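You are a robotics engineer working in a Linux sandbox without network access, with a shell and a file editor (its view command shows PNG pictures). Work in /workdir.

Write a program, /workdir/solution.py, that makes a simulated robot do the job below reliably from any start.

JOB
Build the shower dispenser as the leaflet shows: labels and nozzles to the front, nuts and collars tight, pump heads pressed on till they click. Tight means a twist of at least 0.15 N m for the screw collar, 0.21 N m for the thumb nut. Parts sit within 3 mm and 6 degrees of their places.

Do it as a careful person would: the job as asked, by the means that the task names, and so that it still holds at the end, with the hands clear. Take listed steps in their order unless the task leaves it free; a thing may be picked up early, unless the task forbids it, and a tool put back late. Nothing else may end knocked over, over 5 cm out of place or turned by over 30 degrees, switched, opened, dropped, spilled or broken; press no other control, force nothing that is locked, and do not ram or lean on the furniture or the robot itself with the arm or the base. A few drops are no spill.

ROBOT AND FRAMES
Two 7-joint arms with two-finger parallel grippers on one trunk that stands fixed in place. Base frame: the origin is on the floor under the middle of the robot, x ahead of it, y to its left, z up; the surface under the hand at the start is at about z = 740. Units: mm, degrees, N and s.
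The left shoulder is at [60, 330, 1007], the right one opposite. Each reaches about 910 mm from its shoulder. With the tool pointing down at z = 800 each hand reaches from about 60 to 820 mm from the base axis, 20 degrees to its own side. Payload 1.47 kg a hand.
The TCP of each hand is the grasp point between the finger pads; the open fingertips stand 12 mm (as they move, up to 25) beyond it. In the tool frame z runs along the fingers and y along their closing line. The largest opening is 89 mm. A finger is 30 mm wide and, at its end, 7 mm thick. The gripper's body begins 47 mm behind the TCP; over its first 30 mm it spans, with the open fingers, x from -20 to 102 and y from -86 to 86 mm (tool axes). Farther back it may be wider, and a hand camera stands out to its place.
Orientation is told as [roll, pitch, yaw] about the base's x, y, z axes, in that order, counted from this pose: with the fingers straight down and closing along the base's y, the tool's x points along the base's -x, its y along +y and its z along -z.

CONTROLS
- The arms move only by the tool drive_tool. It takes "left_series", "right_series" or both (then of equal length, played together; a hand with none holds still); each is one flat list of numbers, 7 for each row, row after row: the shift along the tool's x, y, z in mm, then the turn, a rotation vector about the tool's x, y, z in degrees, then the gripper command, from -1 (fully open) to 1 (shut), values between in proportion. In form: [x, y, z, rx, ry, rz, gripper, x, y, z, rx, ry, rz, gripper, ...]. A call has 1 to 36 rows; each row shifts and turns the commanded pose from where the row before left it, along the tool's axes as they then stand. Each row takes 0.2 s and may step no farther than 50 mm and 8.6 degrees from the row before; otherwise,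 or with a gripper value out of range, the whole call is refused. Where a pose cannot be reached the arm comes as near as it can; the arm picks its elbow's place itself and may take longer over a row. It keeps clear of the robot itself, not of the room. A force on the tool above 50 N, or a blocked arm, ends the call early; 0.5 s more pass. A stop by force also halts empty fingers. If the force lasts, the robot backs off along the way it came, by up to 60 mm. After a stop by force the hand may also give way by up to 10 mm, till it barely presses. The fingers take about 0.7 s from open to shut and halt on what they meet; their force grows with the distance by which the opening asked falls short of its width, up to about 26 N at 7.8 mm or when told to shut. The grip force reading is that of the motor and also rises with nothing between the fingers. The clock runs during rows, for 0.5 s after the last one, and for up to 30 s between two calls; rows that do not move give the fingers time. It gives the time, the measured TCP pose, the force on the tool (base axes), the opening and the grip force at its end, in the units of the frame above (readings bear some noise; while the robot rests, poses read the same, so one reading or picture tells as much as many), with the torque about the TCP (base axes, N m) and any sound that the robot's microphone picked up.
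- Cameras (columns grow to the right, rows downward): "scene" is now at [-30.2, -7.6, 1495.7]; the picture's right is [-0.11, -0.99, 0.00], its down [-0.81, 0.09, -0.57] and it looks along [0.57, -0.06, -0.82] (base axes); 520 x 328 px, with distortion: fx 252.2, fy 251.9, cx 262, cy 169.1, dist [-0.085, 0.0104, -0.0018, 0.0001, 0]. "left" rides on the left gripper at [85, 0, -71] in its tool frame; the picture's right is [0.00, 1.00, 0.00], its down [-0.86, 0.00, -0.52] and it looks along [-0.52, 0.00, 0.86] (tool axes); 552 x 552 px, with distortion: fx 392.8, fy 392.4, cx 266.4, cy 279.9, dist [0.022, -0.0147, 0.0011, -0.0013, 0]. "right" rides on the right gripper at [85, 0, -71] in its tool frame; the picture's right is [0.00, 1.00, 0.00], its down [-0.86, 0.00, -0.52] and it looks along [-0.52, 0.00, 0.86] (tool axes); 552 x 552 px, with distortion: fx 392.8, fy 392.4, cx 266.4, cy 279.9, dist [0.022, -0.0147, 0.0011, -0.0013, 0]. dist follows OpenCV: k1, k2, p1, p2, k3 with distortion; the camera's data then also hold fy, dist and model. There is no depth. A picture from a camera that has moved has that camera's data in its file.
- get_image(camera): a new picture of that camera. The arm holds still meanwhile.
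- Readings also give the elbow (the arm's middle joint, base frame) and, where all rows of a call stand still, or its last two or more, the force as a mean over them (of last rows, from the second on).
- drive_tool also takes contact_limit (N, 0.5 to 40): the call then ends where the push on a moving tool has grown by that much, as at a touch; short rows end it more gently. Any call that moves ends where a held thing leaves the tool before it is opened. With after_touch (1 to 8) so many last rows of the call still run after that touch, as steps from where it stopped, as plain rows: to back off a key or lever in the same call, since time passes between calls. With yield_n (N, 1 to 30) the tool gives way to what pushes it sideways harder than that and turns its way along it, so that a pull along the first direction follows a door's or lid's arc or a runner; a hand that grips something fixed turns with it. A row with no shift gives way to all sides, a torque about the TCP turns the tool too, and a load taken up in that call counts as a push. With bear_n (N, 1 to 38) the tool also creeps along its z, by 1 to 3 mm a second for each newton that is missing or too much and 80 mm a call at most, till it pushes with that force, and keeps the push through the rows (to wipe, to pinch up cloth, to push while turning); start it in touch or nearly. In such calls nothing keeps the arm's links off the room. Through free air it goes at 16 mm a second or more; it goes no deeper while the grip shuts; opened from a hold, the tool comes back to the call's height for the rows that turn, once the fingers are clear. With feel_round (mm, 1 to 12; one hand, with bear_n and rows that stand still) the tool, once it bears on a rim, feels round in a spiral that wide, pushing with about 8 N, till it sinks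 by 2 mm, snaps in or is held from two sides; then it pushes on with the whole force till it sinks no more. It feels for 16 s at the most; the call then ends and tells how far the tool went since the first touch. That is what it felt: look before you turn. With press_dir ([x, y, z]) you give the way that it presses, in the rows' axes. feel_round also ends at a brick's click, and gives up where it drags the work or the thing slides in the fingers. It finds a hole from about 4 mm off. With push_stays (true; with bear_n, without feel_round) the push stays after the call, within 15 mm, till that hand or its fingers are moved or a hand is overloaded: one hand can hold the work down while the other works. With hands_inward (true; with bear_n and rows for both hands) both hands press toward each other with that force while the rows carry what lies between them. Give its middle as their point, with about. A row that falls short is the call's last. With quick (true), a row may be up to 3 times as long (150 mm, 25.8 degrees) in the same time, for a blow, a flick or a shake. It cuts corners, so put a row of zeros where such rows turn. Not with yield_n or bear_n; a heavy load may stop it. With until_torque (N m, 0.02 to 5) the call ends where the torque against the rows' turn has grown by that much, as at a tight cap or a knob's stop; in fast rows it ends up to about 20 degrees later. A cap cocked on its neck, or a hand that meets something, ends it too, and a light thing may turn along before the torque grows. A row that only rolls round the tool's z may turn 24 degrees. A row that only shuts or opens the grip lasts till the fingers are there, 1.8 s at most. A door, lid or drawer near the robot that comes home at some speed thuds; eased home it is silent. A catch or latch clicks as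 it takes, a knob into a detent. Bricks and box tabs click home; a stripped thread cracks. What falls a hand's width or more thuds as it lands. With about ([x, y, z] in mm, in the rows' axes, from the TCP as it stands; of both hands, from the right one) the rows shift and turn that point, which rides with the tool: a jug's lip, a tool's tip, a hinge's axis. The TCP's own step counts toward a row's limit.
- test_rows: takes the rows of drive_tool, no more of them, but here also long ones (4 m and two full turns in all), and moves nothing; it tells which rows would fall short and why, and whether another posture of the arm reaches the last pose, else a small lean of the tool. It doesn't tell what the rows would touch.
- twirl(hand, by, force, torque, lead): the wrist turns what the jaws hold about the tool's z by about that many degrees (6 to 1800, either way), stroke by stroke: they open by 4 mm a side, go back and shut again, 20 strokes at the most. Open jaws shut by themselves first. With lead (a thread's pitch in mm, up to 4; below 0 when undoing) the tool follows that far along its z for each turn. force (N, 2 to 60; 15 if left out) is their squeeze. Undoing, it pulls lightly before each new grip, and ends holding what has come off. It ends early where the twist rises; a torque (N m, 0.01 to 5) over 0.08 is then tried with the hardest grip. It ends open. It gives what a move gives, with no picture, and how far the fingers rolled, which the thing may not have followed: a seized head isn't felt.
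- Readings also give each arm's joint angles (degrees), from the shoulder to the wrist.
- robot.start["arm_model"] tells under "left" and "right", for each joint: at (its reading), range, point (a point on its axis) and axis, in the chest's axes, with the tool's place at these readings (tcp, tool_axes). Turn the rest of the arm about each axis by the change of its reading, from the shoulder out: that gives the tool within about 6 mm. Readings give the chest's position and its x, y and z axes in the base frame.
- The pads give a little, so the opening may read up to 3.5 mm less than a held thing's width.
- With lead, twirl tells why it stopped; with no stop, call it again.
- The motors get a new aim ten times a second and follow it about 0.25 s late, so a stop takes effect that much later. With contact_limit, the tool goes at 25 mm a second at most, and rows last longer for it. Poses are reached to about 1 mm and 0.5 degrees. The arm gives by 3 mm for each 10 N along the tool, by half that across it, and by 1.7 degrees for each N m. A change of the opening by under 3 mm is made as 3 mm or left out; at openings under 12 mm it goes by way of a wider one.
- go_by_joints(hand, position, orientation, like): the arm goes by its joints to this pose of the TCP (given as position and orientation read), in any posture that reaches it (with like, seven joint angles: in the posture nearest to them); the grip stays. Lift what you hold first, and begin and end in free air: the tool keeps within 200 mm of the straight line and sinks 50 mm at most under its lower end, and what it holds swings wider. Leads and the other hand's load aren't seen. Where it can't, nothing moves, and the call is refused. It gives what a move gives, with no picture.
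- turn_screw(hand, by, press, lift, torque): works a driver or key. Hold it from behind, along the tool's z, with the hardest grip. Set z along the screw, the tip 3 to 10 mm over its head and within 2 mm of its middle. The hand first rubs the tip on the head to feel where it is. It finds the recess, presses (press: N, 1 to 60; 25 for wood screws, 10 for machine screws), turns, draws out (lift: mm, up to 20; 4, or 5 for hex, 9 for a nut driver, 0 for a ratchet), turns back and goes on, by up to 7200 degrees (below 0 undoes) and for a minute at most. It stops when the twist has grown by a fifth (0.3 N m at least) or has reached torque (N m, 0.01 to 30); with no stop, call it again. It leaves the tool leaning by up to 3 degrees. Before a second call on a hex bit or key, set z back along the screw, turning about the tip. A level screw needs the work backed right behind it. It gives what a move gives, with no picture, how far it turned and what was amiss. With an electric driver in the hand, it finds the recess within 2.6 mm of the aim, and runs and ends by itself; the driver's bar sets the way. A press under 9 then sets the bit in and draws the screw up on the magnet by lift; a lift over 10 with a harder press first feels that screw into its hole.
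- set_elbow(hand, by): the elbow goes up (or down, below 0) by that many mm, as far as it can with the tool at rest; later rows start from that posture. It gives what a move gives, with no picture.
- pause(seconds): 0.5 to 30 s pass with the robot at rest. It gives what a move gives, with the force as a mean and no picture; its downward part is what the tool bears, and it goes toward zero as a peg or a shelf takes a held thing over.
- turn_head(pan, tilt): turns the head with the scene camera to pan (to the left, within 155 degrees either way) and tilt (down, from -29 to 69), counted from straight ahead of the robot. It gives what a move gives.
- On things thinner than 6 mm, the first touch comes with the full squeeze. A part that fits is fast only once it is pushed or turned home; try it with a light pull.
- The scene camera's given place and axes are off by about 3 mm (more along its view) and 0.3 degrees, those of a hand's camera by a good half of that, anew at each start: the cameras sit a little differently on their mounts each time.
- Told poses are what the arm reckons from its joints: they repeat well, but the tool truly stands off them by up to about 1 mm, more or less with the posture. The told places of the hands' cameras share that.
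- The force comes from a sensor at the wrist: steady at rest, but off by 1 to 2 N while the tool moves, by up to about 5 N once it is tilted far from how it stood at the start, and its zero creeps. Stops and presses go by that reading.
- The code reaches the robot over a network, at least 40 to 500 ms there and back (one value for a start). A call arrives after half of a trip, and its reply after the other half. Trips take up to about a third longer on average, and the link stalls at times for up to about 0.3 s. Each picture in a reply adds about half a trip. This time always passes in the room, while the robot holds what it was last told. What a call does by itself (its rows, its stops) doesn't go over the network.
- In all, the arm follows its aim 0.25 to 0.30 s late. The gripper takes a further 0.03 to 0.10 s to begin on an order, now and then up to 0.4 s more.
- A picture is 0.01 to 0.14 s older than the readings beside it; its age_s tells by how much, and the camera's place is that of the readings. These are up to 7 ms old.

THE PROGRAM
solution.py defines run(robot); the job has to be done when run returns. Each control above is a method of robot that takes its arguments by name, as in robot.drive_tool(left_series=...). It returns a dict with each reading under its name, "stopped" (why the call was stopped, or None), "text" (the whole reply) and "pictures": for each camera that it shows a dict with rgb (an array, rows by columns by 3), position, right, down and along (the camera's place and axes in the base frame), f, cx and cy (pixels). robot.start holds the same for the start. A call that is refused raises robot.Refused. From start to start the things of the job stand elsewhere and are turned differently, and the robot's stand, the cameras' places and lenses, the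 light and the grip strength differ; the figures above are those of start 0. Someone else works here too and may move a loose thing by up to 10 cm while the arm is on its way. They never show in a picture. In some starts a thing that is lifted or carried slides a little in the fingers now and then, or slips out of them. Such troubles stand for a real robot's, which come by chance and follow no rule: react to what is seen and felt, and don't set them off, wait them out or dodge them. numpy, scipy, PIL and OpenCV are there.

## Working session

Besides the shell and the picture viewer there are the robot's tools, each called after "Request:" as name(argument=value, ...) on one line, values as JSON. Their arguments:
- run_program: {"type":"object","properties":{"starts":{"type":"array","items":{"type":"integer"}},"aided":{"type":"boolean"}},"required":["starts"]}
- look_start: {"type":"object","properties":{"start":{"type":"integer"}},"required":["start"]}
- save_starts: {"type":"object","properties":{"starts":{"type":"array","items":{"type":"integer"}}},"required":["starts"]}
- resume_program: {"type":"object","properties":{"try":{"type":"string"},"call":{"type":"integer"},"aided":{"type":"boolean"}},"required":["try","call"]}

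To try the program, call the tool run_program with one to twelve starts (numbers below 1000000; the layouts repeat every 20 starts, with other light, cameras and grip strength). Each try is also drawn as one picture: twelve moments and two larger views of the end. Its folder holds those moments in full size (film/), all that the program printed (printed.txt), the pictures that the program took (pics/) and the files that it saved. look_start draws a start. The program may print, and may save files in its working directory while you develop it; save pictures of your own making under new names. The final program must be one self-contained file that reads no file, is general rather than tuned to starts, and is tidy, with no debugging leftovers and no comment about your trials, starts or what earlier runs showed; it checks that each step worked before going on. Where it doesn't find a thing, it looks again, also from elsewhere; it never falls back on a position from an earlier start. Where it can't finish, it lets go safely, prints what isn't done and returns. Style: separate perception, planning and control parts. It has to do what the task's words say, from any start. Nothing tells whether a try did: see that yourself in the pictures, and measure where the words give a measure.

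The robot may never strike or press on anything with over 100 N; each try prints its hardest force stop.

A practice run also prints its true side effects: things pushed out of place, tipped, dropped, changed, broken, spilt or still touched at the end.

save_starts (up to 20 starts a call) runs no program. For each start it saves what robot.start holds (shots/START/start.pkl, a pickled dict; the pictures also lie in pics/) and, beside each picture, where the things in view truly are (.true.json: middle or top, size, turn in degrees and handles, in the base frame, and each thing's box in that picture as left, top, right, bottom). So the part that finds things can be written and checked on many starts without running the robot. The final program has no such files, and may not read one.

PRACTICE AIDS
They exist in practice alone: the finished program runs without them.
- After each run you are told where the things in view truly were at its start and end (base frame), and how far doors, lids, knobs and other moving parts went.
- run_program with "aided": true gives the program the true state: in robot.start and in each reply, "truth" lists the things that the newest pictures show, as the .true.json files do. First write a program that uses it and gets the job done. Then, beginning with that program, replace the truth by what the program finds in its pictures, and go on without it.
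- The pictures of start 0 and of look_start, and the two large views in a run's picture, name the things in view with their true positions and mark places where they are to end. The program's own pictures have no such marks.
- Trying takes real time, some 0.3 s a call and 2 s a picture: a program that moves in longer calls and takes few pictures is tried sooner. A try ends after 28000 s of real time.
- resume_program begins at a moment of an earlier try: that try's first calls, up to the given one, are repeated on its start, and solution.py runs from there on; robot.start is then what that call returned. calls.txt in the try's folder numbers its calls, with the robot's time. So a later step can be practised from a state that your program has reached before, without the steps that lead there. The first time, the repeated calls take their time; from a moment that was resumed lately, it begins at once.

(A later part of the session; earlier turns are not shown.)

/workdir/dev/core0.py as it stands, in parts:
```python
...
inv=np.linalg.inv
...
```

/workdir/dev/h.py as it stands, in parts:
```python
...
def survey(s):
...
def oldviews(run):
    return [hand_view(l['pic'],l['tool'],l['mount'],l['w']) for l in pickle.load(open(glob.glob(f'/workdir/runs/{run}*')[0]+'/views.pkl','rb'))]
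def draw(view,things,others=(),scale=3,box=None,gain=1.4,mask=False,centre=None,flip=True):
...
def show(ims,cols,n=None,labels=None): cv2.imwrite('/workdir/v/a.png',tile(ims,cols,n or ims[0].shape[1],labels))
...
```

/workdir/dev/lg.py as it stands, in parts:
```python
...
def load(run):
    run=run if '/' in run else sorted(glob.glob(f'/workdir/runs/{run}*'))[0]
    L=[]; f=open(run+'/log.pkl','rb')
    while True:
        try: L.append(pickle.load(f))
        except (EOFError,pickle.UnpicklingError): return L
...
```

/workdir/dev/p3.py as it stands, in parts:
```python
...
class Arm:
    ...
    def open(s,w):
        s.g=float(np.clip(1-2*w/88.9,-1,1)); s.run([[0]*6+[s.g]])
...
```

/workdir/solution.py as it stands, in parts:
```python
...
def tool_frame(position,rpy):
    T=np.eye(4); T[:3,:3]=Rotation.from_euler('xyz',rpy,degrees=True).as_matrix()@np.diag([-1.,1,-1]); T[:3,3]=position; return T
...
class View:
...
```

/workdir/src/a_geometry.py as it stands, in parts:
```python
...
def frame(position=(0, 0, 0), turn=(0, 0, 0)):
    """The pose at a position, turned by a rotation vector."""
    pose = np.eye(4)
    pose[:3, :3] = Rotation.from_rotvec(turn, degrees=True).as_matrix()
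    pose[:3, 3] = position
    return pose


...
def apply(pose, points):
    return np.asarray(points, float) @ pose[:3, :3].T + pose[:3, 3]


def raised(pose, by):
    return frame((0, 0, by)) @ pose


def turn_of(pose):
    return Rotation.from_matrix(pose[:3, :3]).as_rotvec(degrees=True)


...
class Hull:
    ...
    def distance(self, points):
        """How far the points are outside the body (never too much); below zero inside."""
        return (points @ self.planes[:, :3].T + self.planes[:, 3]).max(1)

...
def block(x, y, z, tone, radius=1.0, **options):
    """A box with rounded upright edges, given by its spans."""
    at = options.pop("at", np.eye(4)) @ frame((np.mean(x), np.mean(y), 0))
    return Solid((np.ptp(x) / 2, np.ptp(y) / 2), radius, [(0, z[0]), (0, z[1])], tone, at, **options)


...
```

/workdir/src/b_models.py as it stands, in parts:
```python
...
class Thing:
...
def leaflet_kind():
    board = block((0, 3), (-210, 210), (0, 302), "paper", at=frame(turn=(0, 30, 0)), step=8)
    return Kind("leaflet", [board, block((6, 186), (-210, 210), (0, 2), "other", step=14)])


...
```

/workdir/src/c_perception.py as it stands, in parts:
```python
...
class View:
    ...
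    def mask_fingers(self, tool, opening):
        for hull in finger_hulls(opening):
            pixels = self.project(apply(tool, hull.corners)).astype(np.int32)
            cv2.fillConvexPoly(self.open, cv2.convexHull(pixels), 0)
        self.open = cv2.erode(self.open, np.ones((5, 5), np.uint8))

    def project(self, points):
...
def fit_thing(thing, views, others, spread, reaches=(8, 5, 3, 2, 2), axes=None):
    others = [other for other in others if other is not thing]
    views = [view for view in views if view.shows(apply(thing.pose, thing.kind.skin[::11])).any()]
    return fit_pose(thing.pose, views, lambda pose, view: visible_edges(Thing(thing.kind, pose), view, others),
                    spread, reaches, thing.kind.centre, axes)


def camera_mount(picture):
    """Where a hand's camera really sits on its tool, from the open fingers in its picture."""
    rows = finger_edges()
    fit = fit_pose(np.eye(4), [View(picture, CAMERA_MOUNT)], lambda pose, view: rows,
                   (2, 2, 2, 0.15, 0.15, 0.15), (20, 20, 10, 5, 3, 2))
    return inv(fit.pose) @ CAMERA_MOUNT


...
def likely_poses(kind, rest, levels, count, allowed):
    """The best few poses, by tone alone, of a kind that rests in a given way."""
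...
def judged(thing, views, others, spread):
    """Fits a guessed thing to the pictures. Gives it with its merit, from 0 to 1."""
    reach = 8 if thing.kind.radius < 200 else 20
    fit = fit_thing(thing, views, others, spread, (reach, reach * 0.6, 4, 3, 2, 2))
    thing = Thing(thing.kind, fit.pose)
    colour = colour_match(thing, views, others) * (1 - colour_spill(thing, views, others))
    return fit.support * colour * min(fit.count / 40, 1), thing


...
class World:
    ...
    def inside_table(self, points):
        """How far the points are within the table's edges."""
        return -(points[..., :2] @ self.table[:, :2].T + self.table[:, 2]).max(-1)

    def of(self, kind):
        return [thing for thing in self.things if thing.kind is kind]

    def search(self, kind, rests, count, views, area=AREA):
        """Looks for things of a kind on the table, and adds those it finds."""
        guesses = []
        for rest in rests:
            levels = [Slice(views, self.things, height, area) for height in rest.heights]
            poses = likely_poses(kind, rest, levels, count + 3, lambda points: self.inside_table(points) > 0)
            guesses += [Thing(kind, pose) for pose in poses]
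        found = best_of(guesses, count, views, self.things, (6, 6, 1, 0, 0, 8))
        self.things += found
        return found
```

```bash
cd /workdir; cat dev/h.py; echo -------; cat dev/t.py; echo ------; cat dev/rec.py; echo -----; cat dev/lg.py; echo ----; cat dev/core0.py; echo ----; cat dev/s1.py
```

```text
import sys,glob,pickle,time,os; sys.path.insert(0,'/workdir/dev')
from lg import load,pics,tile,bgr
exec(''.join(open(f).read() for f in sorted(glob.glob('/workdir/src/[a-z]_*.py'))))
np.set_printoptions(suppress=True,precision=2,linewidth=170)
def tool_of(r,h): return tool_frame(r[h+'_position'],*r[h+'_orientation'])
def hand_view(pic,tool,mount,w):
    v=View(pic,tool@mount); v.mask_fingers(tool,w); v.tool=tool; v.w=w; return v
_S=None
def survey(s):
    global _S
    _S=_S or pickle.load(open('/workdir/dev/set.pkl','rb')); d=_S[s]
    M={h:camera_mount(d['start']['pictures'][h]) for h in SIDE}
    V=[View(p['pic']) if p['hand']=='scene' else hand_view(p['pic'],tool_of(p['r'],p['hand']),M[p['hand']],p['r'][p['hand']+'_gripper_width']) for p in d['pics']]
    for v,p in zip(V,d['pics']): v.camera=p['hand']
    for c in ('scene','left','right'):
        W=[v for v in V if v.camera==c]; tab=np.median(np.vstack([v.table_pixels() for v in W]),0)
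        for v in W: v.classify(tab)
    return V,truth_things(d['truth'])
def truth_things(tr):
    out=[]; C={'shampoo':'orange','conditioner':'green','body':'blue'}
    for t in tr:
        n=t['name']; c=C.get(n.split()[0]); x,y,z=t['centre']; yaw=t['yaw']+90
        k=BOTTLES[c] if 'bottle' in n else TAGS[c] if n.endswith(' tag') else {'locking bar':BAR,'thumb nut':NUT,'screw collar':COLLAR,'pump head':HEAD,'pump insert':INSERT}.get(n)
        if k is None: continue
        T=frame((x,y,t['foot_top_z'][0]),(0,0,yaw))
        if k is HEAD: T=T@frame((10.5,0,0))
        if k is BAR: T[2,3]=t['centre'][2]-2.2
        th=Thing(k,T); th.t=t; out.append(th)
    return out
def oldviews(run):
    return [hand_view(l['pic'],l['tool'],l['mount'],l['w']) for l in pickle.load(open(glob.glob(f'/workdir/runs/{run}*')[0]+'/views.pkl','rb'))]
def draw(view,things,others=(),scale=3,box=None,gain=1.4,mask=False,centre=None,flip=True):
    im=(255*(view.rgb[...,::-1]/255.)**(1/gain)).astype(np.uint8)
    if mask: im=np.where(view.open[...,None]>0,im,(im//2+np.array([90,0,0],np.uint8)))
    im=cv2.resize(im,None,fx=scale,fy=scale,interpolation=cv2.INTER_CUBIC)
    for t in things:
        E=visible_edges(t,view,[o for o in list(others)+list(things) if o is not t])
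        for p in (view.project(apply(t.pose,E[:,:3]))+0.5)*scale-0.5: cv2.circle(im,(int(p[0]*16),int(p[1]*16)),14,(0,0,255),-1,cv2.LINE_AA,4)
    if box:
        c=(view.project(things[0].centre if centre is None else centre)+.5)*scale; im=cv2.getRectSubPix(im,(box,box),(float(c[0]),float(c[1])))
    return im[::-1,::-1].copy() if flip else im
def show(ims,cols,n=None,labels=None): cv2.imwrite('/workdir/v/a.png',tile(ims,cols,n or ims[0].shape[1],labels))
def pz(T): return np.r_[T[:3,3],turn_of(T)]
def calib(make,p0,cases,steps,spread,rounds=4,reach=3,sig=0.6,verbose=True):
    """cases: list of [pose, views, others]"""
    p=np.array(p0,float); steps=np.array(steps,float)
    def cost(k):
        tot=0;n=0
        for pose,views,others in cases:
            for v in views:
                E=visible_edges(Thing(k,pose),v,others)
                if not len(E): continue
                E=moved_edges(pose,E); px,ac,st=find_edges(v,E,reach); m=((v.project(E[:,:3])-px)*ac).sum(1)
                tot+=(np.minimum(st/5,1)*(np.exp(-.5*(m/sig)**2)+.3*np.exp(-.5*(m/(4*sig))**2))).sum(); n+=len(m)
        return tot/n
    for r in range(rounds):
        k=make(*p)
        for c in cases: c[0]=fit_thing(Thing(k,c[0]),c[1],c[2],spread,(max(reach,3),2,2)).pose
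        best=cost(k)
        for i in np.flatnonzero(steps):
            for sgn in (1,-1):
                moved=False
                for _ in range(8):
                    q=p.copy(); q[i]+=sgn*steps[i]; c=cost(make(*q))
                    if c<=best: break
                    p,best,moved=q,c,True
                if moved: break
        if verbose: print(r,round(best,3),p)
        if r%2: steps/=2
    return p

PAL={'table':(140,180,200),'pale':(255,255,255),'dark':(0,0,0),'wood':(30,70,130),'brass':(0,230,230),'orange':(0,120,255),'green':(0,200,0),'blue':(255,60,0)}
def toneimg(t): return np.clip(sum(t[k][...,None]/255.*np.array(c) for k,c in PAL.items()),0,255).astype(np.uint8)
-------
exec(open('/workdir/dev/h.py').read())
I=np.eye(4)
def one(s):
    cv2.setNumThreads(1)
    V,T=survey(s); t0=time.time(); H=V[1:]; W=World(H); out=f'{s:2d} '
    for k,r,n in [(BASE,Rest(I,(12,),50),1),(LEAFLET,Rest(frame((-90,0,0)),(1,),70),1),(STAND,Rest(I,(5,98),180),1),(RACK,Rest(I,(10,),180),1)]+[(b,Rest(I,(5,94),90),1) for b in BOTTLES.values()]+[(BAR,Rest(frame((0,0,11.8)),(14,),180),1),(NUT,Rest(I,(10,),0),2),(COLLAR,Rest(I,(12,),0),3),(HEAD,Rest(I,(13,),360),3)]:
        DEBUG.clear(); f=W.search(k,[r],n,V if k is LEAFLET else H)
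        tr=[t for t in T if t.kind is k]; e=max([min([norm(t.pose[:2,3]-g.pose[:2,3]) for g in f]+[99]) for t in tr]+[0])
        out+=f"{k.name[:3]}{'' if len(f)==n else '!!'} {min([g.merit for g in f]+[9])*100:2.0f}/{max([g.merit for g in DEBUG if not any(overlaps(g,x) for x in f)]+[0])*100:2.0f} {e:.0f}|"
    return out+f' {time.time()-t0:.0f}s',[(t.kind.name,t.pose) for t in W.things]
from multiprocessing import Pool
R=Pool(2).map(one,range(20))
for r in R: print(r[0])
pickle.dump([r[1] for r in R],open('dev/found.pkl','wb'))
------


# ---- development recorder (never part of the final file)
import pickle as _pickle, time as _time
class Recorder:
    def __init__(s, robot):
        s.robot = robot; s.Refused = robot.Refused; s.start = robot.start; s.file = open('log.pkl', 'wb'); s.n = 0
        s.put('start', {}, robot.start)
    def put(s, name, kw, r):
        if isinstance(r, dict):
            r = dict(r)
            if r.get('pictures'): r['pictures'] = {k: dict(p, rgb=np.asarray(p['rgb'])) for k, p in r['pictures'].items()}
        _pickle.dump((name, kw, r), s.file); s.file.flush()
    def __getattr__(s, name):
        def call(**kw):
            try: r = getattr(s.robot, name)(**kw)
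            except s.Refused as e:
                s.put(name, kw, 'REFUSED ' + str(e)); raise
            s.n += 1; s.put(name, kw, r); return r
        return call
_run = run
def run(robot):
    _run(Recorder(robot))
-----
import pickle,sys,glob,cv2,numpy as np
def load(run):
    run=run if '/' in run else sorted(glob.glob(f'/workdir/runs/{run}*'))[0]
    L=[]; f=open(run+'/log.pkl','rb')
    while True:
        try: L.append(pickle.load(f))
        except (EOFError,pickle.UnpicklingError): return L
def pics(L):
    out=[]; last=L[0][2]
    for i,(n,k,r) in enumerate(L):
        if isinstance(r,str): continue
        if 'left_position' in r: last=r
        if n=='get_image':
            for c,p in r['pictures'].items(): out.append(dict(i=i,hand=c,pic=p,r=last,truth=r.get('truth')))
    return out
def tile(ims,cols,n,labels=None):
    o=[]
    for j,im in enumerate(ims):
        im=cv2.resize(np.ascontiguousarray(im),(n,int(n*im.shape[0]/im.shape[1])),interpolation=cv2.INTER_AREA if n<im.shape[1] else cv2.INTER_CUBIC)
        pad=np.zeros((n,n,3),np.uint8); pad[:im.shape[0]]=im[:n]
        if labels: cv2.putText(pad,str(labels[j]),(5,n-8),0,0.55,(0,255,255),1)
        o.append(pad)
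    while len(o)%cols: o.append(o[0]*0)
    return np.vstack([np.hstack(o[i:i+cols]) for i in range(0,len(o),cols)])
def bgr(p):
    im=p['pic']['rgb'][...,::-1]
    return im if p['hand']=='scene' else im[::-1,::-1]
if __name__=='__main__':
    P=pics(load(sys.argv[1]))
    if len(sys.argv)<3: print([(j,p['i'],p['hand'][0]) for j,p in enumerate(P)])
    else:
        idx=[j for j in eval(sys.argv[2]) if j<len(P)]
        cv2.imwrite('/workdir/v/a.png',tile([bgr(P[j]) for j in idx],int(sys.argv[3]) if len(sys.argv)>3 else 4,int(sys.argv[4]) if len(sys.argv)>4 else 460,[f"{j} call {P[j]['i']} {P[j]['hand']}" for j in idx]))
----
import numpy as np, cv2, json, pickle, glob, os
from scipy.spatial.transform import Rotation
np.set_printoptions(suppress=True,precision=2,linewidth=170)
def frame(position=(0,0,0), turn=(0,0,0)):
    T=np.eye(4); T[:3,:3]=Rotation.from_rotvec(turn,degrees=True).as_matrix(); T[:3,3]=position; return T
def apply(T,P): return np.asarray(P,float)@T[:3,:3].T+T[:3,3]
inv=np.linalg.inv
def tool_frame(position,rpy):
    T=np.eye(4); T[:3,:3]=Rotation.from_euler('xyz',rpy,degrees=True).as_matrix()@np.diag([-1.,1,-1]); T[:3,3]=position; return T
MOUNT=np.array([[0,-.8564,-.5164,85],[1,0,0,0],[0,-.5164,.8564,-70],[0,0,0,1.]])
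u,_,vt=np.linalg.svd(MOUNT[:3,:3]); MOUNT[:3,:3]=u@vt
class View:
    def __init__(s,pic,pose=None):
        s.told=np.eye(4); u,_,vt=np.linalg.svd(np.array([pic['right'],pic['down'],pic['along']]).T); s.told[:3,:3]=u@vt; s.told[:3,3]=pic['position']
        s.pose=s.told if pose is None else pose
        s.f=np.array([pic['f'],pic.get('fy',pic['f'])]); s.c=np.array([pic['cx'],pic['cy']]); s.dist=np.array(pic['dist'],float)
        s.rgb=np.asarray(pic['rgb']); s.img=cv2.GaussianBlur(s.rgb.astype(np.float32),(0,0),0.7)
    def project(s,P):
        q=apply(inv(s.pose),P); x=q[...,0]/q[...,2]; y=q[...,1]/q[...,2]; r2=x*x+y*y; k1,k2,p1,p2,k3=s.dist
        f=1+r2*(k1+r2*(k2+r2*k3))
        return np.stack([x*f+2*p1*x*y+p2*(r2+2*x*x),y*f+p1*(r2+2*y*y)+2*p2*x*y],-1)*s.f+s.c
    def sample(s,uv):
        uv=uv.astype(np.float32); return cv2.remap(s.img,uv[...,0],uv[...,1],cv2.INTER_CUBIC,borderMode=cv2.BORDER_REPLICATE)
    def plane(s,o,a,b,na,nb,res):
        A,B=np.meshgrid((np.arange(na)-na//2)*res,(np.arange(nb)-nb//2)*res)
        uv=s.project(np.array(o,float)+A[...,None]*np.array(a,float)+B[...,None]*np.array(b,float)).astype(np.float32)
        return cv2.remap(s.rgb[...,::-1].copy(),uv[...,0],uv[...,1],cv2.INTER_CUBIC)
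def line(a,b,out,step=1.5,pol=0):
    a,b=np.array(a,float),np.array(b,float); n=max(2,int(np.linalg.norm(b-a)/step)); t=(np.arange(n)+.5)/n
    return np.c_[a+t[:,None]*(b-a),np.tile((b-a)/np.linalg.norm(b-a),(n,1)),np.tile(out,(n,1)),np.full(n,pol)]
def ring(r,z,c=(0,0),n=32,pol=0):
    a=np.arange(n)*2*np.pi/n; o=np.c_[np.cos(a),np.sin(a),0*a]
    return np.c_[o*r+[c[0],c[1],z],-o[:,1],o[:,0],0*a,o,np.full(n,pol)]
def search(view,T,E,reach):
    P=apply(T,E[:,:3]); uv=view.project(P); t=view.project(P+0.2*E[:,3:6]@T[:3,:3].T)-uv; t/=np.linalg.norm(t,axis=1)[:,None]+1e-9
    n=np.c_[t[:,1],-t[:,0]]; o=view.project(P+0.2*E[:,6:9]@T[:3,:3].T)-uv; n*=np.where((n*o).sum(1)<0,-1,1)[:,None]
    s=np.arange(-reach-1,reach+1.01,0.5)
    prof=sum(view.sample(uv[:,None]+s[None,:,None]*n[:,None]+k*t[:,None]) for k in (-1,0,1))/3
    g=prof[:,2:]-prof[:,:-2]; s=s[1:-1]
    m=np.where(E[:,9:10]==0,np.linalg.norm(g,axis=2)/1.7,g.mean(2)*E[:,9:10])
    peak=(m[:,1:-1]>=m[:,:-2])&(m[:,1:-1]>m[:,2:])
    sc=np.where(peak,m[:,1:-1]*np.exp(-0.5*(s[1:-1]/reach)**2),0); k=sc.argmax(1)+1; i=np.arange(len(k))
    a,b,c=m[i,k-1],m[i,k],m[i,k+1]
    d=s[k]+0.25*(a-c)/np.minimum(a-2*b+c,-1e-6)
    h,w=view.rgb.shape[:2]
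    ok=(sc.max(1)>1)&(uv>3).all(1)&(uv[:,0]<w-4)&(uv[:,1]<h-4)
    return uv+np.where(ok,d,0)[:,None]*n,n,np.where(ok,b,0)
def fit(model,x0,sigma,reaches=(12,8,4,2.5,2)):
    """model(x) -> list of (view, T, E)"""
    x=np.array(x0,float); sigma=np.array(sigma,float)
    for reach in reaches:
        obs=[search(v,T,E,reach) for v,T,E in model(x)]
        def res(x): return np.concatenate([((v.project(apply(T,E[:,:3]))-o[0])*o[1]).sum(1) for (v,T,E),o in zip(model(x),obs)])
        w0=np.concatenate([np.minimum(o[2]/6,1) for o in obs]); r=res(x)
        J=np.stack([(res(x+e*0.01)-r)/0.01 for e in np.eye(len(x))],1); dx=0*x
        for k in (0.6,0.3,0.2,0.15,0.15):
            e=r+J@dx; w=w0/(1+(e/(reach*k))**2)**2
            H=(J.T*w)@J+np.diag(1/sigma**2); dx=-np.linalg.solve(H,(J.T*w)@r+(x-x0)/sigma**2)
        x=x+dx
    return x,r+J@dx,w0,H
def loadpic(f):
    d=json.load(open(f[:-4]+'.json')); d['rgb']=cv2.imread(f)[...,::-1].copy(); return d
def draw(view,items,scale=3,box=None,gain=1.5):
    im=cv2.resize((255*(view.rgb[...,::-1]/255.)**(1/gain)).astype(np.uint8),None,fx=scale,fy=scale,interpolation=cv2.INTER_CUBIC)
    U=[]
    for T,E in items:
        uv=(view.project(apply(T,E[:,:3]))+0.5)*scale-0.5; U.append(uv)
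        for p in uv:
            if abs(p).max()<1e4: cv2.circle(im,(int(p[0]*16),int(p[1]*16)),14,(0,0,255),-1,cv2.LINE_AA,4)
    if box:
        c=np.median(np.vstack(U),0); im=cv2.getRectSubPix(im,(box,box),(float(c[0]),float(c[1])))
    return im[::-1,::-1].copy()
def fingersE(w=88.85):
    y=w/2; t=11.9; a=14.6
    L=[line((-a,y,-14),(-a,y,8),(-1,0,0),1,1),line((-10,y,t),(10,y,t),(0,0,1),1,1),line((15,y+3,t),(15,y+6,t),(0,0,1),0.5,1),
       line((15.42,y+7.34,1),(15.42,y+7.34,9),(0,1,0),1,1),line((15.42,y+8.19,-16),(15.42,y+8.19,-6),(0,1,0),1,1)]
    E=np.vstack(L); return np.vstack([E,E*[1,-1,1,1,-1,1,1,-1,1,1]])
def mount_from(pic,w=88.85):
    v=View(pic,MOUNT); f=fit(lambda x:[(v,frame(x[:3],x[3:6]),fingersE(w))],np.zeros(6),[2,2,2,.15,.15,.15],(20,20,10,5,3,2))[0]
    return inv(frame(f[:3],f[3:]))@MOUNT
----
def yawf(p,yaw=0,pitch=0): return tool_frame(p,(0,pitch,yaw))
def rows(A,B,g,step=45):
    D=inv(A)@B; rv=Rotation.from_matrix(D[:3,:3]).as_rotvec(degrees=True)
    n=int(max(1,np.ceil(np.linalg.norm(D[:3,3])/step),np.ceil(np.linalg.norm(rv)/8)))
    return [float(v) for i in range(n) for v in [*(Rotation.from_rotvec(rv*i/n,degrees=True).inv().apply(D[:3,3])/n),*(rv/n),g]]
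def run(robot):
    aim={h:tool_frame(robot.start[h+'_position'],robot.start[h+'_orientation']) for h in ('left','right')}
    def go(h,T):
        r=robot.drive_tool(**{h+'_series':rows(aim[h],T,-1)}); aim[h]=T
        e=np.linalg.norm(np.array(r[h+'_position'])-T[:3,3])
        if e>2 or r['stopped']: print(h,T[:3,3],e,r['stopped'])
    def park(h):
        s=1 if h=='left' else -1
        T=yawf((330,s*480,1100),s*70); go(h,T)
        r=robot.go_by_joints(hand=h,position=[330,s*480,1100],orientation=[0,0,s*70],like=[-29,-30,0,125,0,85,-139])
        return r
    for h in aim: go(h,frame((0,0,1100-aim[h][2,3]))@aim[h]); r=park(h)
    robot.get_image(camera='scene')
    for h,s in (('left',1),('right',-1)):
        for x,y,yaw in ((300,350,20),(470,350,15),(640,350,15),(640,110,0),(470,110,0),(300,110,0)):
            go(h,yawf((x,s*y,1080),s*yaw)); robot.get_image(camera=h)
        r=park(h)
```

```bash
cd /workdir; ls runs; ls runs/$(ls runs | tail -1); cat dev/e7.py | head -120
```

```text
002_start1
003_start0
004_start0
005_start0
006_start14
007_start0
008_start0
008_start13
008_start3
008_start7
009_start0
010_start0
011_start0
012_start0
013_start0
014_start1
014_start10
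014_start2
014_start3
014_start4
014_start5
014_start6
014_start7
014_start8
014_start9
015_start11
015_start12
015_start13
015_start14
015_start15
015_start16
015_start17
015_start18
015_start19
calls.txt
film
film.png
log.pkl
pics
printed.txt
solution.py
def run(robot):
    np.set_printoptions(suppress=True,precision=2,linewidth=150)
    c=Ctl(robot); h='right'
    c.go('left',[350,430,1100]); 
    c.go(h,[450,-260,900],ori(0,0,0),g=1)
    p0,R=c.pose(h); acc=np.zeros(3)
    def mv(d,n=1,**k):
        nonlocal acc
        r=c.drive(h,[list(np.array(d)/n*[-1,1,-1])+[0,0,0,1]]*n,**k); acc=acc+d
        return np.r_[c.pose(h)[0]-p0-acc,r[h+'_orientation']]
    for name,L,n,k in (('60',60,2,{}),('20',20,1,{}),('20slow',20,10,{}),('20cl',20,2,dict(contact_limit=5)),('5',5,1,{}),('5cl',5,2,dict(contact_limit=5)),('2',2,1,{}),('1',1,1,{})):
        E=np.array([mv([0,0,L*s],n,**k) for s in (1,-1)*5]); print(name,'mean',E.mean(0),'sd',E.std(0), 't',c.last['t'])
    for d in (0.2,)*8+(-0.4,)*5: print(d,mv([d,0,0])[:3],acc)
    c.go(h,[420,-260,790])
    for lim,step in ((3,1),(3,4),(8,4)):
        r=c.drive(h,[[0,0,step,0,0,0,1]]*34,contact_limit=lim); print(r['text'].split('left_position')[0], r[h+'_position'],r[h+'_force'])
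        r=c.drive(h,[[0]*6+[1]]*3); print('still', r[h+'_position'],r[h+'_force'])
        r=c.drive(h,[[0,0,1,0,0,0,1]]+[[0]*6+[1]]*2); print('+1', r[h+'_position'],r[h+'_force'])
        r=c.drive(h,[[0,0,-10,0,0,0,1]]); print('up10', r[h+'_position'],r[h+'_force'])
    r=c.drive(h,[[0]*6+[1]]*10,bear_n=10); print(r['text'])
    r=c.drive(h,[[0]*6+[1]]*3); print('still', r[h+'_position'],r[h+'_force'])
    r=c.drive(h,[[0,0,-10,0,0,0,1]]); print('up10', r[h+'_position'],r[h+'_force'])
```

View /workdir/start0/pics/000_scene.png

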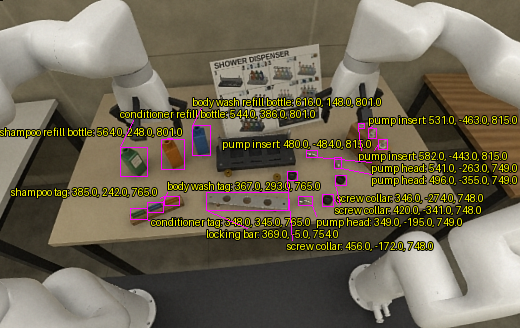

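```bash
cd /workdir; cat > dev/t2.py <<'EOF'
exec(open('/workdir/dev/h.py').read())
V,T=survey(0)
L=Thing(LEAFLET,frame((692.8,-153.3,740),(0,0,12.5)))
ims=[draw(V[i],[L],scale=2) for i in (9,10,4)]
ims.append(cv2.resize(draw(V[0],[L],scale=4,flip=False)[100:700,700:1500],(1104,828)))
show(ims,2,760)
EOF
OMP_NUM_THREADS=1 python3 dev/t2.py
```

```text
(no output)
```

View /workdir/v/a.png

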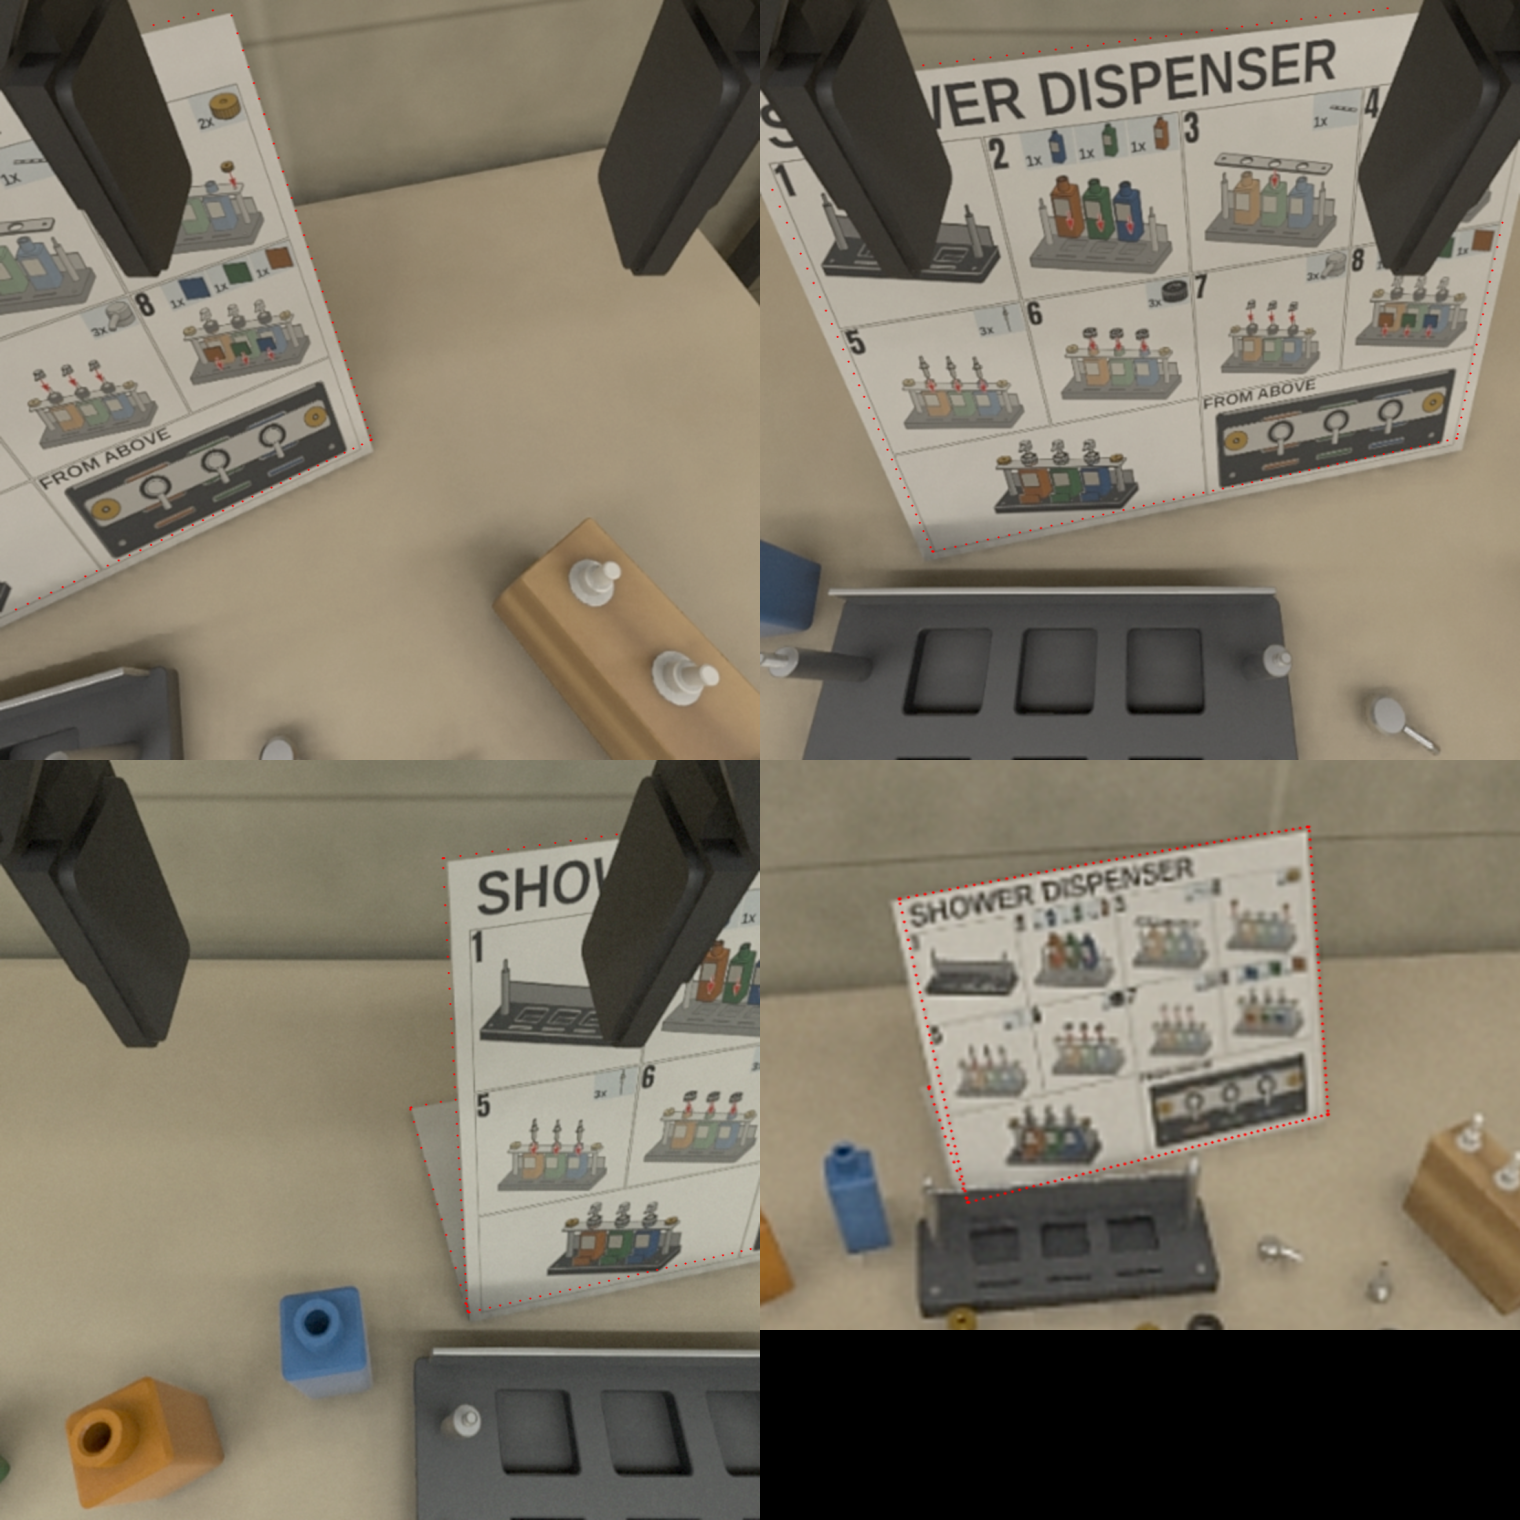

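```bash
cd /workdir; cat > dev/t2.py <<'EOF'
exec(open('/workdir/dev/h.py').read())
from scipy.optimize import least_squares
V,T=survey(0)
# picked corners in the montage (760 px tiles of flipped 552 pictures)
def px(x,y): return np.array([551-((x+.5)*552/760-.5),551-((y+.5)*552/760-.5)])
obs=[(9,px(231,13),'TR'),(9,px(372,453),'LR'),(10,px(1461-760,450),'LR'),(10,px(930-760,559),'LL'),(4,px(446,860-760),'TL'),(4,px(468,1320-760),'LL'),(4,px(410,1107-760),'FL')]
def pts(p):
    x,y,yaw,hw,H,lean,lip,foot=p; P=frame((x,y,740),(0,0,yaw)); s,c=np.sin(np.radians(lean)),np.cos(np.radians(lean))
    return {k:apply(P,v) for k,v in dict(TR=(H*s,-hw,H*c),TL=(H*s,hw,H*c),LR=(-lip,-hw,0),LL=(-lip,hw,0),FL=(foot,hw,2)).items()}
def res(p):
    P=pts(p); return np.r_[np.concatenate([V[i].project(P[k])-u for i,u,k in obs]),(p[5]-30)*3]
r=least_squares(res,[690,-153,12,210,300,30,8,184]); print(r.x,r.fun)
EOF
OMP_NUM_THREADS=1 python3 dev/t2.py
```

```text
[ 686.91 -152.06   11.73  209.02  302.42   30.      2.66  188.78] [ 0.2   0.14 -1.02  0.67  0.88 -0.64  0.4  -0.11 -0.   -0.19  0.07  0.13 -0.63  0.17  0.  ]
```

```bash
cd /workdir; python3 - <<'EOF'
import re
p='src/b_models.py'; s=open(p).read()
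s=s.replace('block((6, 186), (-210, 210), (0, 2), "other", step=14)','block((-3, 188), (-210, 210), (0, 2), "other", step=14)')
open(p,'w').write(s)
p='src/c_perception.py'; s=open(p).read()
s=s.replace('''    reach = 8 if thing.kind.radius < 200 else 20
    fit = fit_thing(thing, views, others, spread, (reach, reach * 0.6, 4, 3, 2, 2))''','''    fit = fit_thing(thing, views, others, spread, (8, 5, 4, 3, 2, 2))''')
s=s.replace('''            poses = likely_poses(kind, rest, levels, count + 3, lambda points: self.inside_table(points) > 0)
''','''            poses = likely_poses(kind, rest, levels, count + 3, self.is_free)
''')
s=s.replace('''    def of(self, kind):''','''    def is_free(self, places):
        """Which places on the table are taken by no known thing."""
        flat = places.reshape(-1, 3)
        free = self.inside_table(flat) > 0
        for thing in self.things:
            near = np.flatnonzero(norm((flat - thing.centre)[:, :2], axis=1) < thing.kind.radius + 6)
            for solid, height in itertools.product(thing.kind.solids, (1, 13)):
                free[near] &= solid.distance(apply(inv(thing.pose), flat[near] + (0, 0, height))) > 5
        return free.reshape(places.shape[:-1])

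    def of(self, kind):''')
open(p,'w').write(s)
EOF
time OMP_NUM_THREADS=1 python3 dev/t.py
```

```text
 0 bas 58/ 0 0|lea 42/ 0 0|sta 68/ 0 0|rac 47/ 0 0|ora 63/ 0 2|gre 62/ 0 2|blu 65/ 0 1|loc 58/ 0 2|thu 81/ 0 0|scr 71/11 1|pum 38/18 2| 22s
 1 bas 65/ 0 0|lea 69/ 0 0|sta 63/ 0 0|rac 60/ 0 0|ora 72/ 0 2|gre 77/ 0 2|blu 78/ 0 1|loc 59/ 0 2|thu 85/ 0 2|scr 79/19 2|pum 44/24 2| 22s
 2 bas 63/ 0 0|lea 53/ 0 0|sta 68/ 0 0|rac 58/ 0 0|ora 64/ 0 1|gre 71/ 0 1|blu 65/ 0 1|loc 57/ 0 1|thu 73/ 0 1|scr 71/13 1|pum 44/21 1| 22s
 3 bas 55/ 0 0|lea 48/ 0 0|sta 65/ 4 0|rac 59/ 0 0|ora 73/ 0 0|gre 86/ 0 0|blu 62/ 0 0|loc 56/ 0 1|thu 66/ 0 0|scr 78/12 2|pum 41/ 0 1| 22s
 4 bas 69/ 0 0|lea 68/ 0 0|sta 58/ 9 0|rac 74/ 0 0|ora 51/ 0 1|gre 75/ 0 1|blu 74/ 0 1|loc 59/ 0 1|thu 76/ 0 0|scr 71/ 5 0|pum 44/16 1| 21s
 5 bas 60/ 0 0|lea 50/ 0 0|sta 64/ 0 0|rac 66/ 0 0|ora 74/ 0 0|gre 60/ 0 1|blu 83/ 0 1|loc 61/ 0 1|thu 84/ 0 0|scr 86/23 2|pum 43/19 2| 22s
 6 bas 54/ 0 0|lea 56/23 0|sta 67/ 0 0|rac 60/ 0 0|ora 70/ 0 2|gre 77/ 0 0|blu 65/ 0 1|loc 51/ 0 1|thu 67/ 0 0|scr 67/27 3|pum 37/22 3| 21s
 7 bas 49/ 0 0|lea 50/ 0 0|sta 63/13 0|rac 69/ 0 0|ora 79/ 0 1|gre 73/ 0 1|blu 66/ 0 2|loc 46/ 0 1|thu 49/ 0 0|scr 69/20 3|pum 33/22 3| 21s
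 8 bas 65/ 0 0|lea 54/ 0 0|sta 70/ 0 0|rac 61/ 0 0|ora 66/ 0 1|gre 78/ 0 0|blu 79/ 0 0|loc 66/ 0 1|thu 80/ 0 0|scr 82/17 0|pum 44/20 1| 21s
 9 bas 69/ 0 0|lea 65/45 0|sta 68/ 0 0|rac 68/ 0 0|ora 76/ 0 1|gre 77/ 0 0|blu 68/ 0 0|loc 68/ 0 0|thu 87/ 0 0|scr 72/19 0|pum 47/17 2| 21s
10 bas 68/ 0 0|lea 68/26 0|sta 60/ 5 0|rac 68/ 0 0|ora 76/ 0 1|gre 76/ 0 1|blu 82/ 0 1|loc 55/ 0 1|thu 80/ 0 0|scr 55/ 7 1|pum 46/ 0 1| 21s
11 bas 60/ 0 0|lea 50/ 0 0|sta 69/ 4 0|rac 63/ 0 0|ora 64/ 0 1|gre 48/ 0 0|blu 68/ 0 1|loc 60/ 0 1|thu 81/ 0 0|scr 72/10 1|pum 44/18 1| 22s
12 bas 64/ 0 0|lea 70/ 0 0|sta 62/ 0 0|rac 63/ 0 0|ora 63/ 0 2|gre 59/ 0 1|blu 80/ 0 1|loc 63/ 0 2|thu 85/ 0 2|scr 69/14 1|pum 47/16 2| 22s
13 bas 59/ 0 0|lea 58/ 0 0|sta 63/ 4 0|rac 50/ 0 0|ora 71/ 0 1|gre 62/ 0 1|blu 69/ 0 1|loc 66/ 0 1|thu 56/ 0 0|scr 53/ 6 2|pum 33/27 2| 22s
14 bas 58/ 0 0|lea 53/ 0 0|sta 72/11 0|rac 60/ 0 0|ora 60/ 0 1|gre 71/ 0 1|blu 68/ 0 1|loc 48/ 0 0|thu 72/ 0 3|scr 77/17 3|pum 22/29 99| 21s
15 bas 52/ 0 0|lea 54/24 0|sta 60/ 0 0|rac 64/ 0 0|ora 60/ 0 1|gre 67/ 0 0|blu 83/ 0 0|loc 52/ 0 1|thu 65/ 0 0|scr 77/ 4 3|pum 41/18 2| 22s
16 bas 60/ 0 0|lea 64/ 0 0|sta 67/ 8 0|rac 59/ 0 0|ora 59/ 0 1|gre 70/ 0 1|blu 74/ 0 1|loc 58/ 0 1|thu 72/ 0 1|scr 66/ 8 2|pum 37/19 1| 23s
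17 bas 55/ 0 0|lea 43/ 0 0|sta 65/ 0 0|rac 58/ 0 0|ora 61/ 0 1|gre 68/ 0 0|blu 74/ 0 1|loc 55/ 0 0|thu 79/ 0 1|scr 88/21 1|pum 40/21 1| 22s
18 bas 68/ 0 0|lea 65/35 0|sta 74/ 0 0|rac 60/ 0 0|ora 71/ 0 2|gre 83/ 0 1|blu 85/ 0 0|loc 62/ 0 2|thu 91/ 0 2|scr 84/12 2|pum 43/19 2| 21s
19 bas 65/ 0 0|lea 51/ 0 0|sta 68/ 6 0|rac 64/ 0 0|ora 76/ 0 1|gre 75/ 0 0|blu 74/ 0 1|loc 53/ 0 1|thu 72/ 0 0|scr 80/12 1|pum 40/22 1| 20s
real	4m4.663s
user	7m19.757s
sys	0m6.654s
```

```bash
cd /workdir; cat > dev/t2.py <<'EOF'
exec(open('/workdir/dev/h.py').read())
for run in ('010','011','012'):
    V=oldviews(run); print(run,len(V),[(i,*np.round(v.tool[:3,3]).astype(int).tolist(),round(v.w)) for i,v in enumerate(V)])
EOF
OMP_NUM_THREADS=1 python3 dev/t2.py; python3 dev/lg.py 013; cat dev/vm.py
```

```text
010 30 [(0, 500, -49, 960, 89), (1, 500, -49, 960, 89), (2, 564, 248, 905, 60), (3, 564, 248, 845, 60), (4, 571, 17, 883, 46), (5, 571, 17, 851, 58), (6, 544, 386, 906, 60), (7, 544, 386, 845, 60), (8, 570, -51, 883, 46), (9, 570, -51, 849, 58), (10, 616, 148, 905, 60), (11, 615, 148, 844, 60), (12, 571, -119, 882, 46), (13, 571, -119, 851, 58), (14, 369, -5, 835, 54), (15, 369, -5, 774, 54), (16, 570, -51, 901, 40), (17, 571, -51, 868, 54), (18, 489, 54, 828, 41), (19, 489, 54, 768, 41), (20, 570, 71, 922, 27), (21, 573, 72, 883, 41), (22, 572, 72, 880, 41), (23, 573, 72, 878, 41), (24, 454, -117, 829, 41), (25, 455, -117, 768, 41), (26, 571, -172, 923, 0), (27, 571, -172, 891, 0), (28, 571, -172, 891, 0), (29, 571, -172, 891, 0)]
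011 46 [(0, 479, -484, 946, 30), (1, 480, -484, 886, 30), (2, 479, -483, 1007, 8), (3, 571, 18, 1014, 8), (4, 571, 19, 972, 8), (5, 570, 19, 909, 30), (6, 531, -463, 946, 30), (7, 531, -463, 886, 30), (8, 530, -463, 1006, 8), (9, 571, -50, 1014, 8), (10, 571, -50, 971, 8), (11, 570, -50, 908, 30), (12, 581, -443, 946, 30), (13, 582, -443, 886, 30), (14, 581, -443, 1006, 8), (15, 571, -117, 1013, 8), (16, 572, -118, 971, 8), (17, 571, -118, 908, 30), (18, 455, -172, 828, 47), (19, 455, -172, 769, 47), (20, 571, 19, 943, 32), (21, 571, 18, 892, 32), (22, 571, 18, 886, 49), (23, 346, -274, 829, 45), (24, 346, -274, 768, 45), (25, 571, -50, 943, 33), (26, 572, -50, 896, 33), (27, 572, -50, 889, 49), (28, 547, -254, 828, 35), (29, 547, -254, 768, 35), (30, 153, -239, 950, 0), (31, 153, -238, 909, 0), (32, 153, -239, 899, 36), (33, 441, 146, 764, 36), (34, 441, 146, 768, 36), (35, 187, 314, 909, 0), (36, 187, 314, 868, 0), (37, 186, 315, 857, 36), (38, 378, 368, 993, 48), (39, 376, 368, 989, 48), (40, 501, 83, 884, 0), (41, 490, 76, 855, 52), (42, 248, 637, 878, 48), (43, 229, 626, 823, 48), (44, 326, 439, 890, 0), (45, 323, 437, 882, 52)]
012 22 [(0, 399, -21, 938, 60), (1, 399, -20, 837, 60), (2, 354, -186, 765, 36), (3, 354, -185, 765, 26), (4, 571, 18, 951, 22), (5, 571, 18, 927, 22), (6, 571, 20, 923, 22), (7, 571, 19, 920, 36), (8, 375, 239, 854, 48), (9, 376, 238, 795, 48), (10, 430, 50, 851, 42), (11, 512, 17, 823, 42), (12, 512, 17, 812, 42), (13, 512, 18, 812, 52), (14, 491, 18, 857, 52), (15, 339, 341, 854, 48), (16, 339, 342, 795, 48), (17, 430, 50, 850, 42), (18, 513, -51, 823, 42), (19, 513, -51, 798, 42), (20, 513, -51, 798, 52), (21, 491, -50, 844, 52)]
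[(0, 7, 's'), (1, 9, 'l'), (2, 11, 'l'), (3, 13, 'l'), (4, 15, 'l'), (5, 17, 'l'), (6, 19, 'l'), (7, 23, 'r'), (8, 25, 'r'), (9, 27, 'r'), (10, 29, 'r'), (11, 31, 'r'), (12, 33, 'r')]
import pickle,sys,cv2,numpy as np
def show(L,idx,out,cols=4,scale=0.85):
    ims=[]
    for i in idx:
        l=L[i]; im=np.ascontiguousarray(l['pic']['rgb'][...,::-1])
        if l['hand']!='scene': im=im[::-1,::-1]
        n=int(552*scale); im=cv2.resize(im,(n,int(n*im.shape[0]/im.shape[1])),interpolation=cv2.INTER_AREA if scale<1 else cv2.INTER_CUBIC)
        pad=np.zeros((n,n,3),np.uint8); pad[:im.shape[0]]=im
        cv2.putText(pad,f"{i} {l['hand']} {l['tag']}",(5,n-8),0,0.55,(0,255,255),1); ims.append(pad)
    while len(ims)%cols: ims.append(ims[0]*0)
    cv2.imwrite(out,np.vstack([np.hstack(ims[i:i+cols]) for i in range(0,len(ims),cols)]))
if __name__=='__main__':
    L=pickle.load(open(sys.argv[1]+'/views.pkl','rb'))
    if len(sys.argv)<3: print([(i,l['tag']) for i,l in enumerate(L)])
    else: show(L,eval(sys.argv[2]),'v/a.png',int(sys.argv[3]) if len(sys.argv)>3 else 4,float(sys.argv[4]) if len(sys.argv)>4 else 0.85)
```

```bash
cd /workdir; cat > dev/arm0.py <<'EOF'

class Arm:
    def __init__(self, robot, hand):
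        self.robot, self.hand, self.grip = robot, hand, -1.0
        self.note(robot.start); self.aim = self.tool
        self.mount = camera_mount(robot.start["pictures"][hand])
    def note(self, reply):
        self.reply = reply
        self.tool = tool_frame(reply[self.hand + "_position"], *reply[self.hand + "_orientation"])
        self.opening = reply[self.hand + "_gripper_width"]
        self.force = np.array(reply[self.hand + "_force"])
        return reply
    def rows(self, poses, step=45.0, turn=8.0):
        rows, here = [], self.aim
        for pose in poses:
            change = inv(here) @ pose
            spin = turn_of(change)
            count = int(max(1, np.ceil(norm(change[:3, 3]) / step), np.ceil(norm(spin) / turn)))
            for i in range(count):
                rows.append([*(change[:3, 3] @ frame(turn=spin * i / count)[:3, :3] / count), *(spin / count), self.grip])
            here = pose
        return rows
    def send(self, rows, **options):
        for i in range(0, len(rows), 36):
            self.note(self.robot.drive_tool(**{self.hand + "_series": [float(v) for row in rows[i:i+36] for v in row]}, **options))
            if self.reply["stopped"]: break
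        return self.reply
    def go(self, *poses, step=45.0, **options):
        r = self.send(self.rows(poses, step), **options)
        self.aim = self.tool if r["stopped"] else poses[-1]
        return r
    def still(self, n=3, **options):
        return self.send([[0]*6+[self.grip]]*n, **options)
    def jaws(self, opening):
        self.grip = 1 - 2 * opening / WIDEST
        return self.still(2)
    def look(self):
        view = View(self.robot.get_image(camera=self.hand)["pictures"][self.hand], self.tool @ self.mount)
        view.mask_fingers(self.tool, self.opening)
        return view
    def park(self):
        s = SIDE[self.hand]
        self.go(raised(self.aim, 1100 - self.aim[2, 3]), tool_frame((330, s*480, 1100), yaw=s*70))
        self.note(self.robot.go_by_joints(hand=self.hand, position=[330, s*480, 1100], orientation=[0, 0, s*70], like=[-29,-30,0,125,0,85,-139]))
        self.aim = self.tool
np.set_printoptions(suppress=True,precision=2,linewidth=170)
EOF
cat > dev/e8.py <<'EOF'
def run(robot):
    A={h:Arm(robot,h) for h in SIDE}
    for a in A.values(): a.park()
    a=A['right']
    # fine positioning
    for P,yaw in (((570,-50,1000),0),((480,-250,950),-70)):
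        T=tool_frame(P,yaw=yaw); a.go(T)
        for name,kw in (('plain',dict()),('step3',dict(step=3)),('limit',dict(step=3,contact_limit=6))):
            E=[]
            for k in range(5):
                a.go(raised(T,12)); a.go(T,**kw); E.append(np.r_[a.tool[:3,3]-P,turn_of(a.tool@inv(T))])
            print(name,np.mean(E,0),np.std(E,0))
        for name in ('direct','lift5','wiggle'):
            out=[]
            for k in range(4):
                Q=frame(np.r_[np.random.RandomState(k).uniform(-2,2,2),0])@T; a.go(raised(a.aim,30)); a.aim=a.tool; a.go(Q); e=[]
                for i in range(4):
                    d=Q[:3,3]-a.tool[:3,3]; e.append(norm(d[:2])); N=frame(d)@a.aim
                    if name=='direct': a.go(N)
                    elif name=='lift5': a.go(raised(N,5),N)
                    else: a.go(frame((2,2,2))@N,frame((-1.2,-1.2,0))@N,frame((.6,.6,0))@N,N)
                out.append(np.round(e,2).tolist())
            print(name,out)
    def orbit(a,c,top,views):
        for yaw,pitch,d in views:
            T=tool_frame(c,0,pitch,yaw)@frame((0,0,-d)); 
            a.go(raised(a.aim,max(0,top-a.aim[2,3])),raised(T,max(0,top-T[2,3])),T); a.look()
        a.go(raised(a.aim,max(0,top-a.aim[2,3])))
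    Vs=[(0,0,35),(-70,0,35),(-130,0,35),(-200,0,35),(-70,20,50),(0,20,50)]
    orbit(a,(349+3,-195+9,750),860,Vs)        # head
    orbit(a,(420,-341,750),860,[(-30,0,35),(-130,0,35),(-30,22,45)])
    orbit(a,(454,-117,750),880,[(0,0,35),(-60,0,35),(0,22,45)])
    a.go(raised(a.aim,100))
    orbit(a,(480,-484,868),940,[(-30,0,35),(-130,0,35),(-30,45,45)])
    a.park(); a=A['left']
    orbit(a,(367,293,775),900,[(55,0,35),(145,0,35),(235,0,35)])
    orbit(a,(564,248,850),940,[(y,25,45) for y in (20,110)])
EOF
cat src/a_*.py src/b_*.py src/c_*.py dev/arm0.py dev/e8.py dev/rec.py > solution.py; python3 -c "
import pickle;d=pickle.load(open('dev/set.pkl','rb'))[0]
for t in d['truth']: print(t['name'],t['centre'],t['yaw'])"
```

```text
shampoo refill bottle [564.0, 248.0, 801.0] 118.0
pump insert [480.0, -484.0, 815.0] -68.0
shampoo tag [385.0, 242.0, 765.0] -70.0
conditioner refill bottle [544.0, 386.0, 801.0] -34.0
pump insert [531.0, -463.0, 815.0] -68.0
conditioner tag [348.0, 345.0, 765.0] -70.0
body wash refill bottle [616.0, 148.0, 801.0] -172.0
pump insert [582.0, -443.0, 815.0] -68.0
body wash tag [367.0, 293.0, 765.0] -70.0
locking bar [369.0, -5.0, 754.0] -102.0
screw collar [456.0, -172.0, 748.0] -98.0
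pump head [541.0, -263.0, 749.0] -34.0
screw collar [346.0, -274.0, 748.0] -59.0
pump head [496.0, -355.0, 749.0] 66.0
screw collar [420.0, -341.0, 748.0] 122.0
pump head [349.0, -195.0, 749.0] -23.0
```

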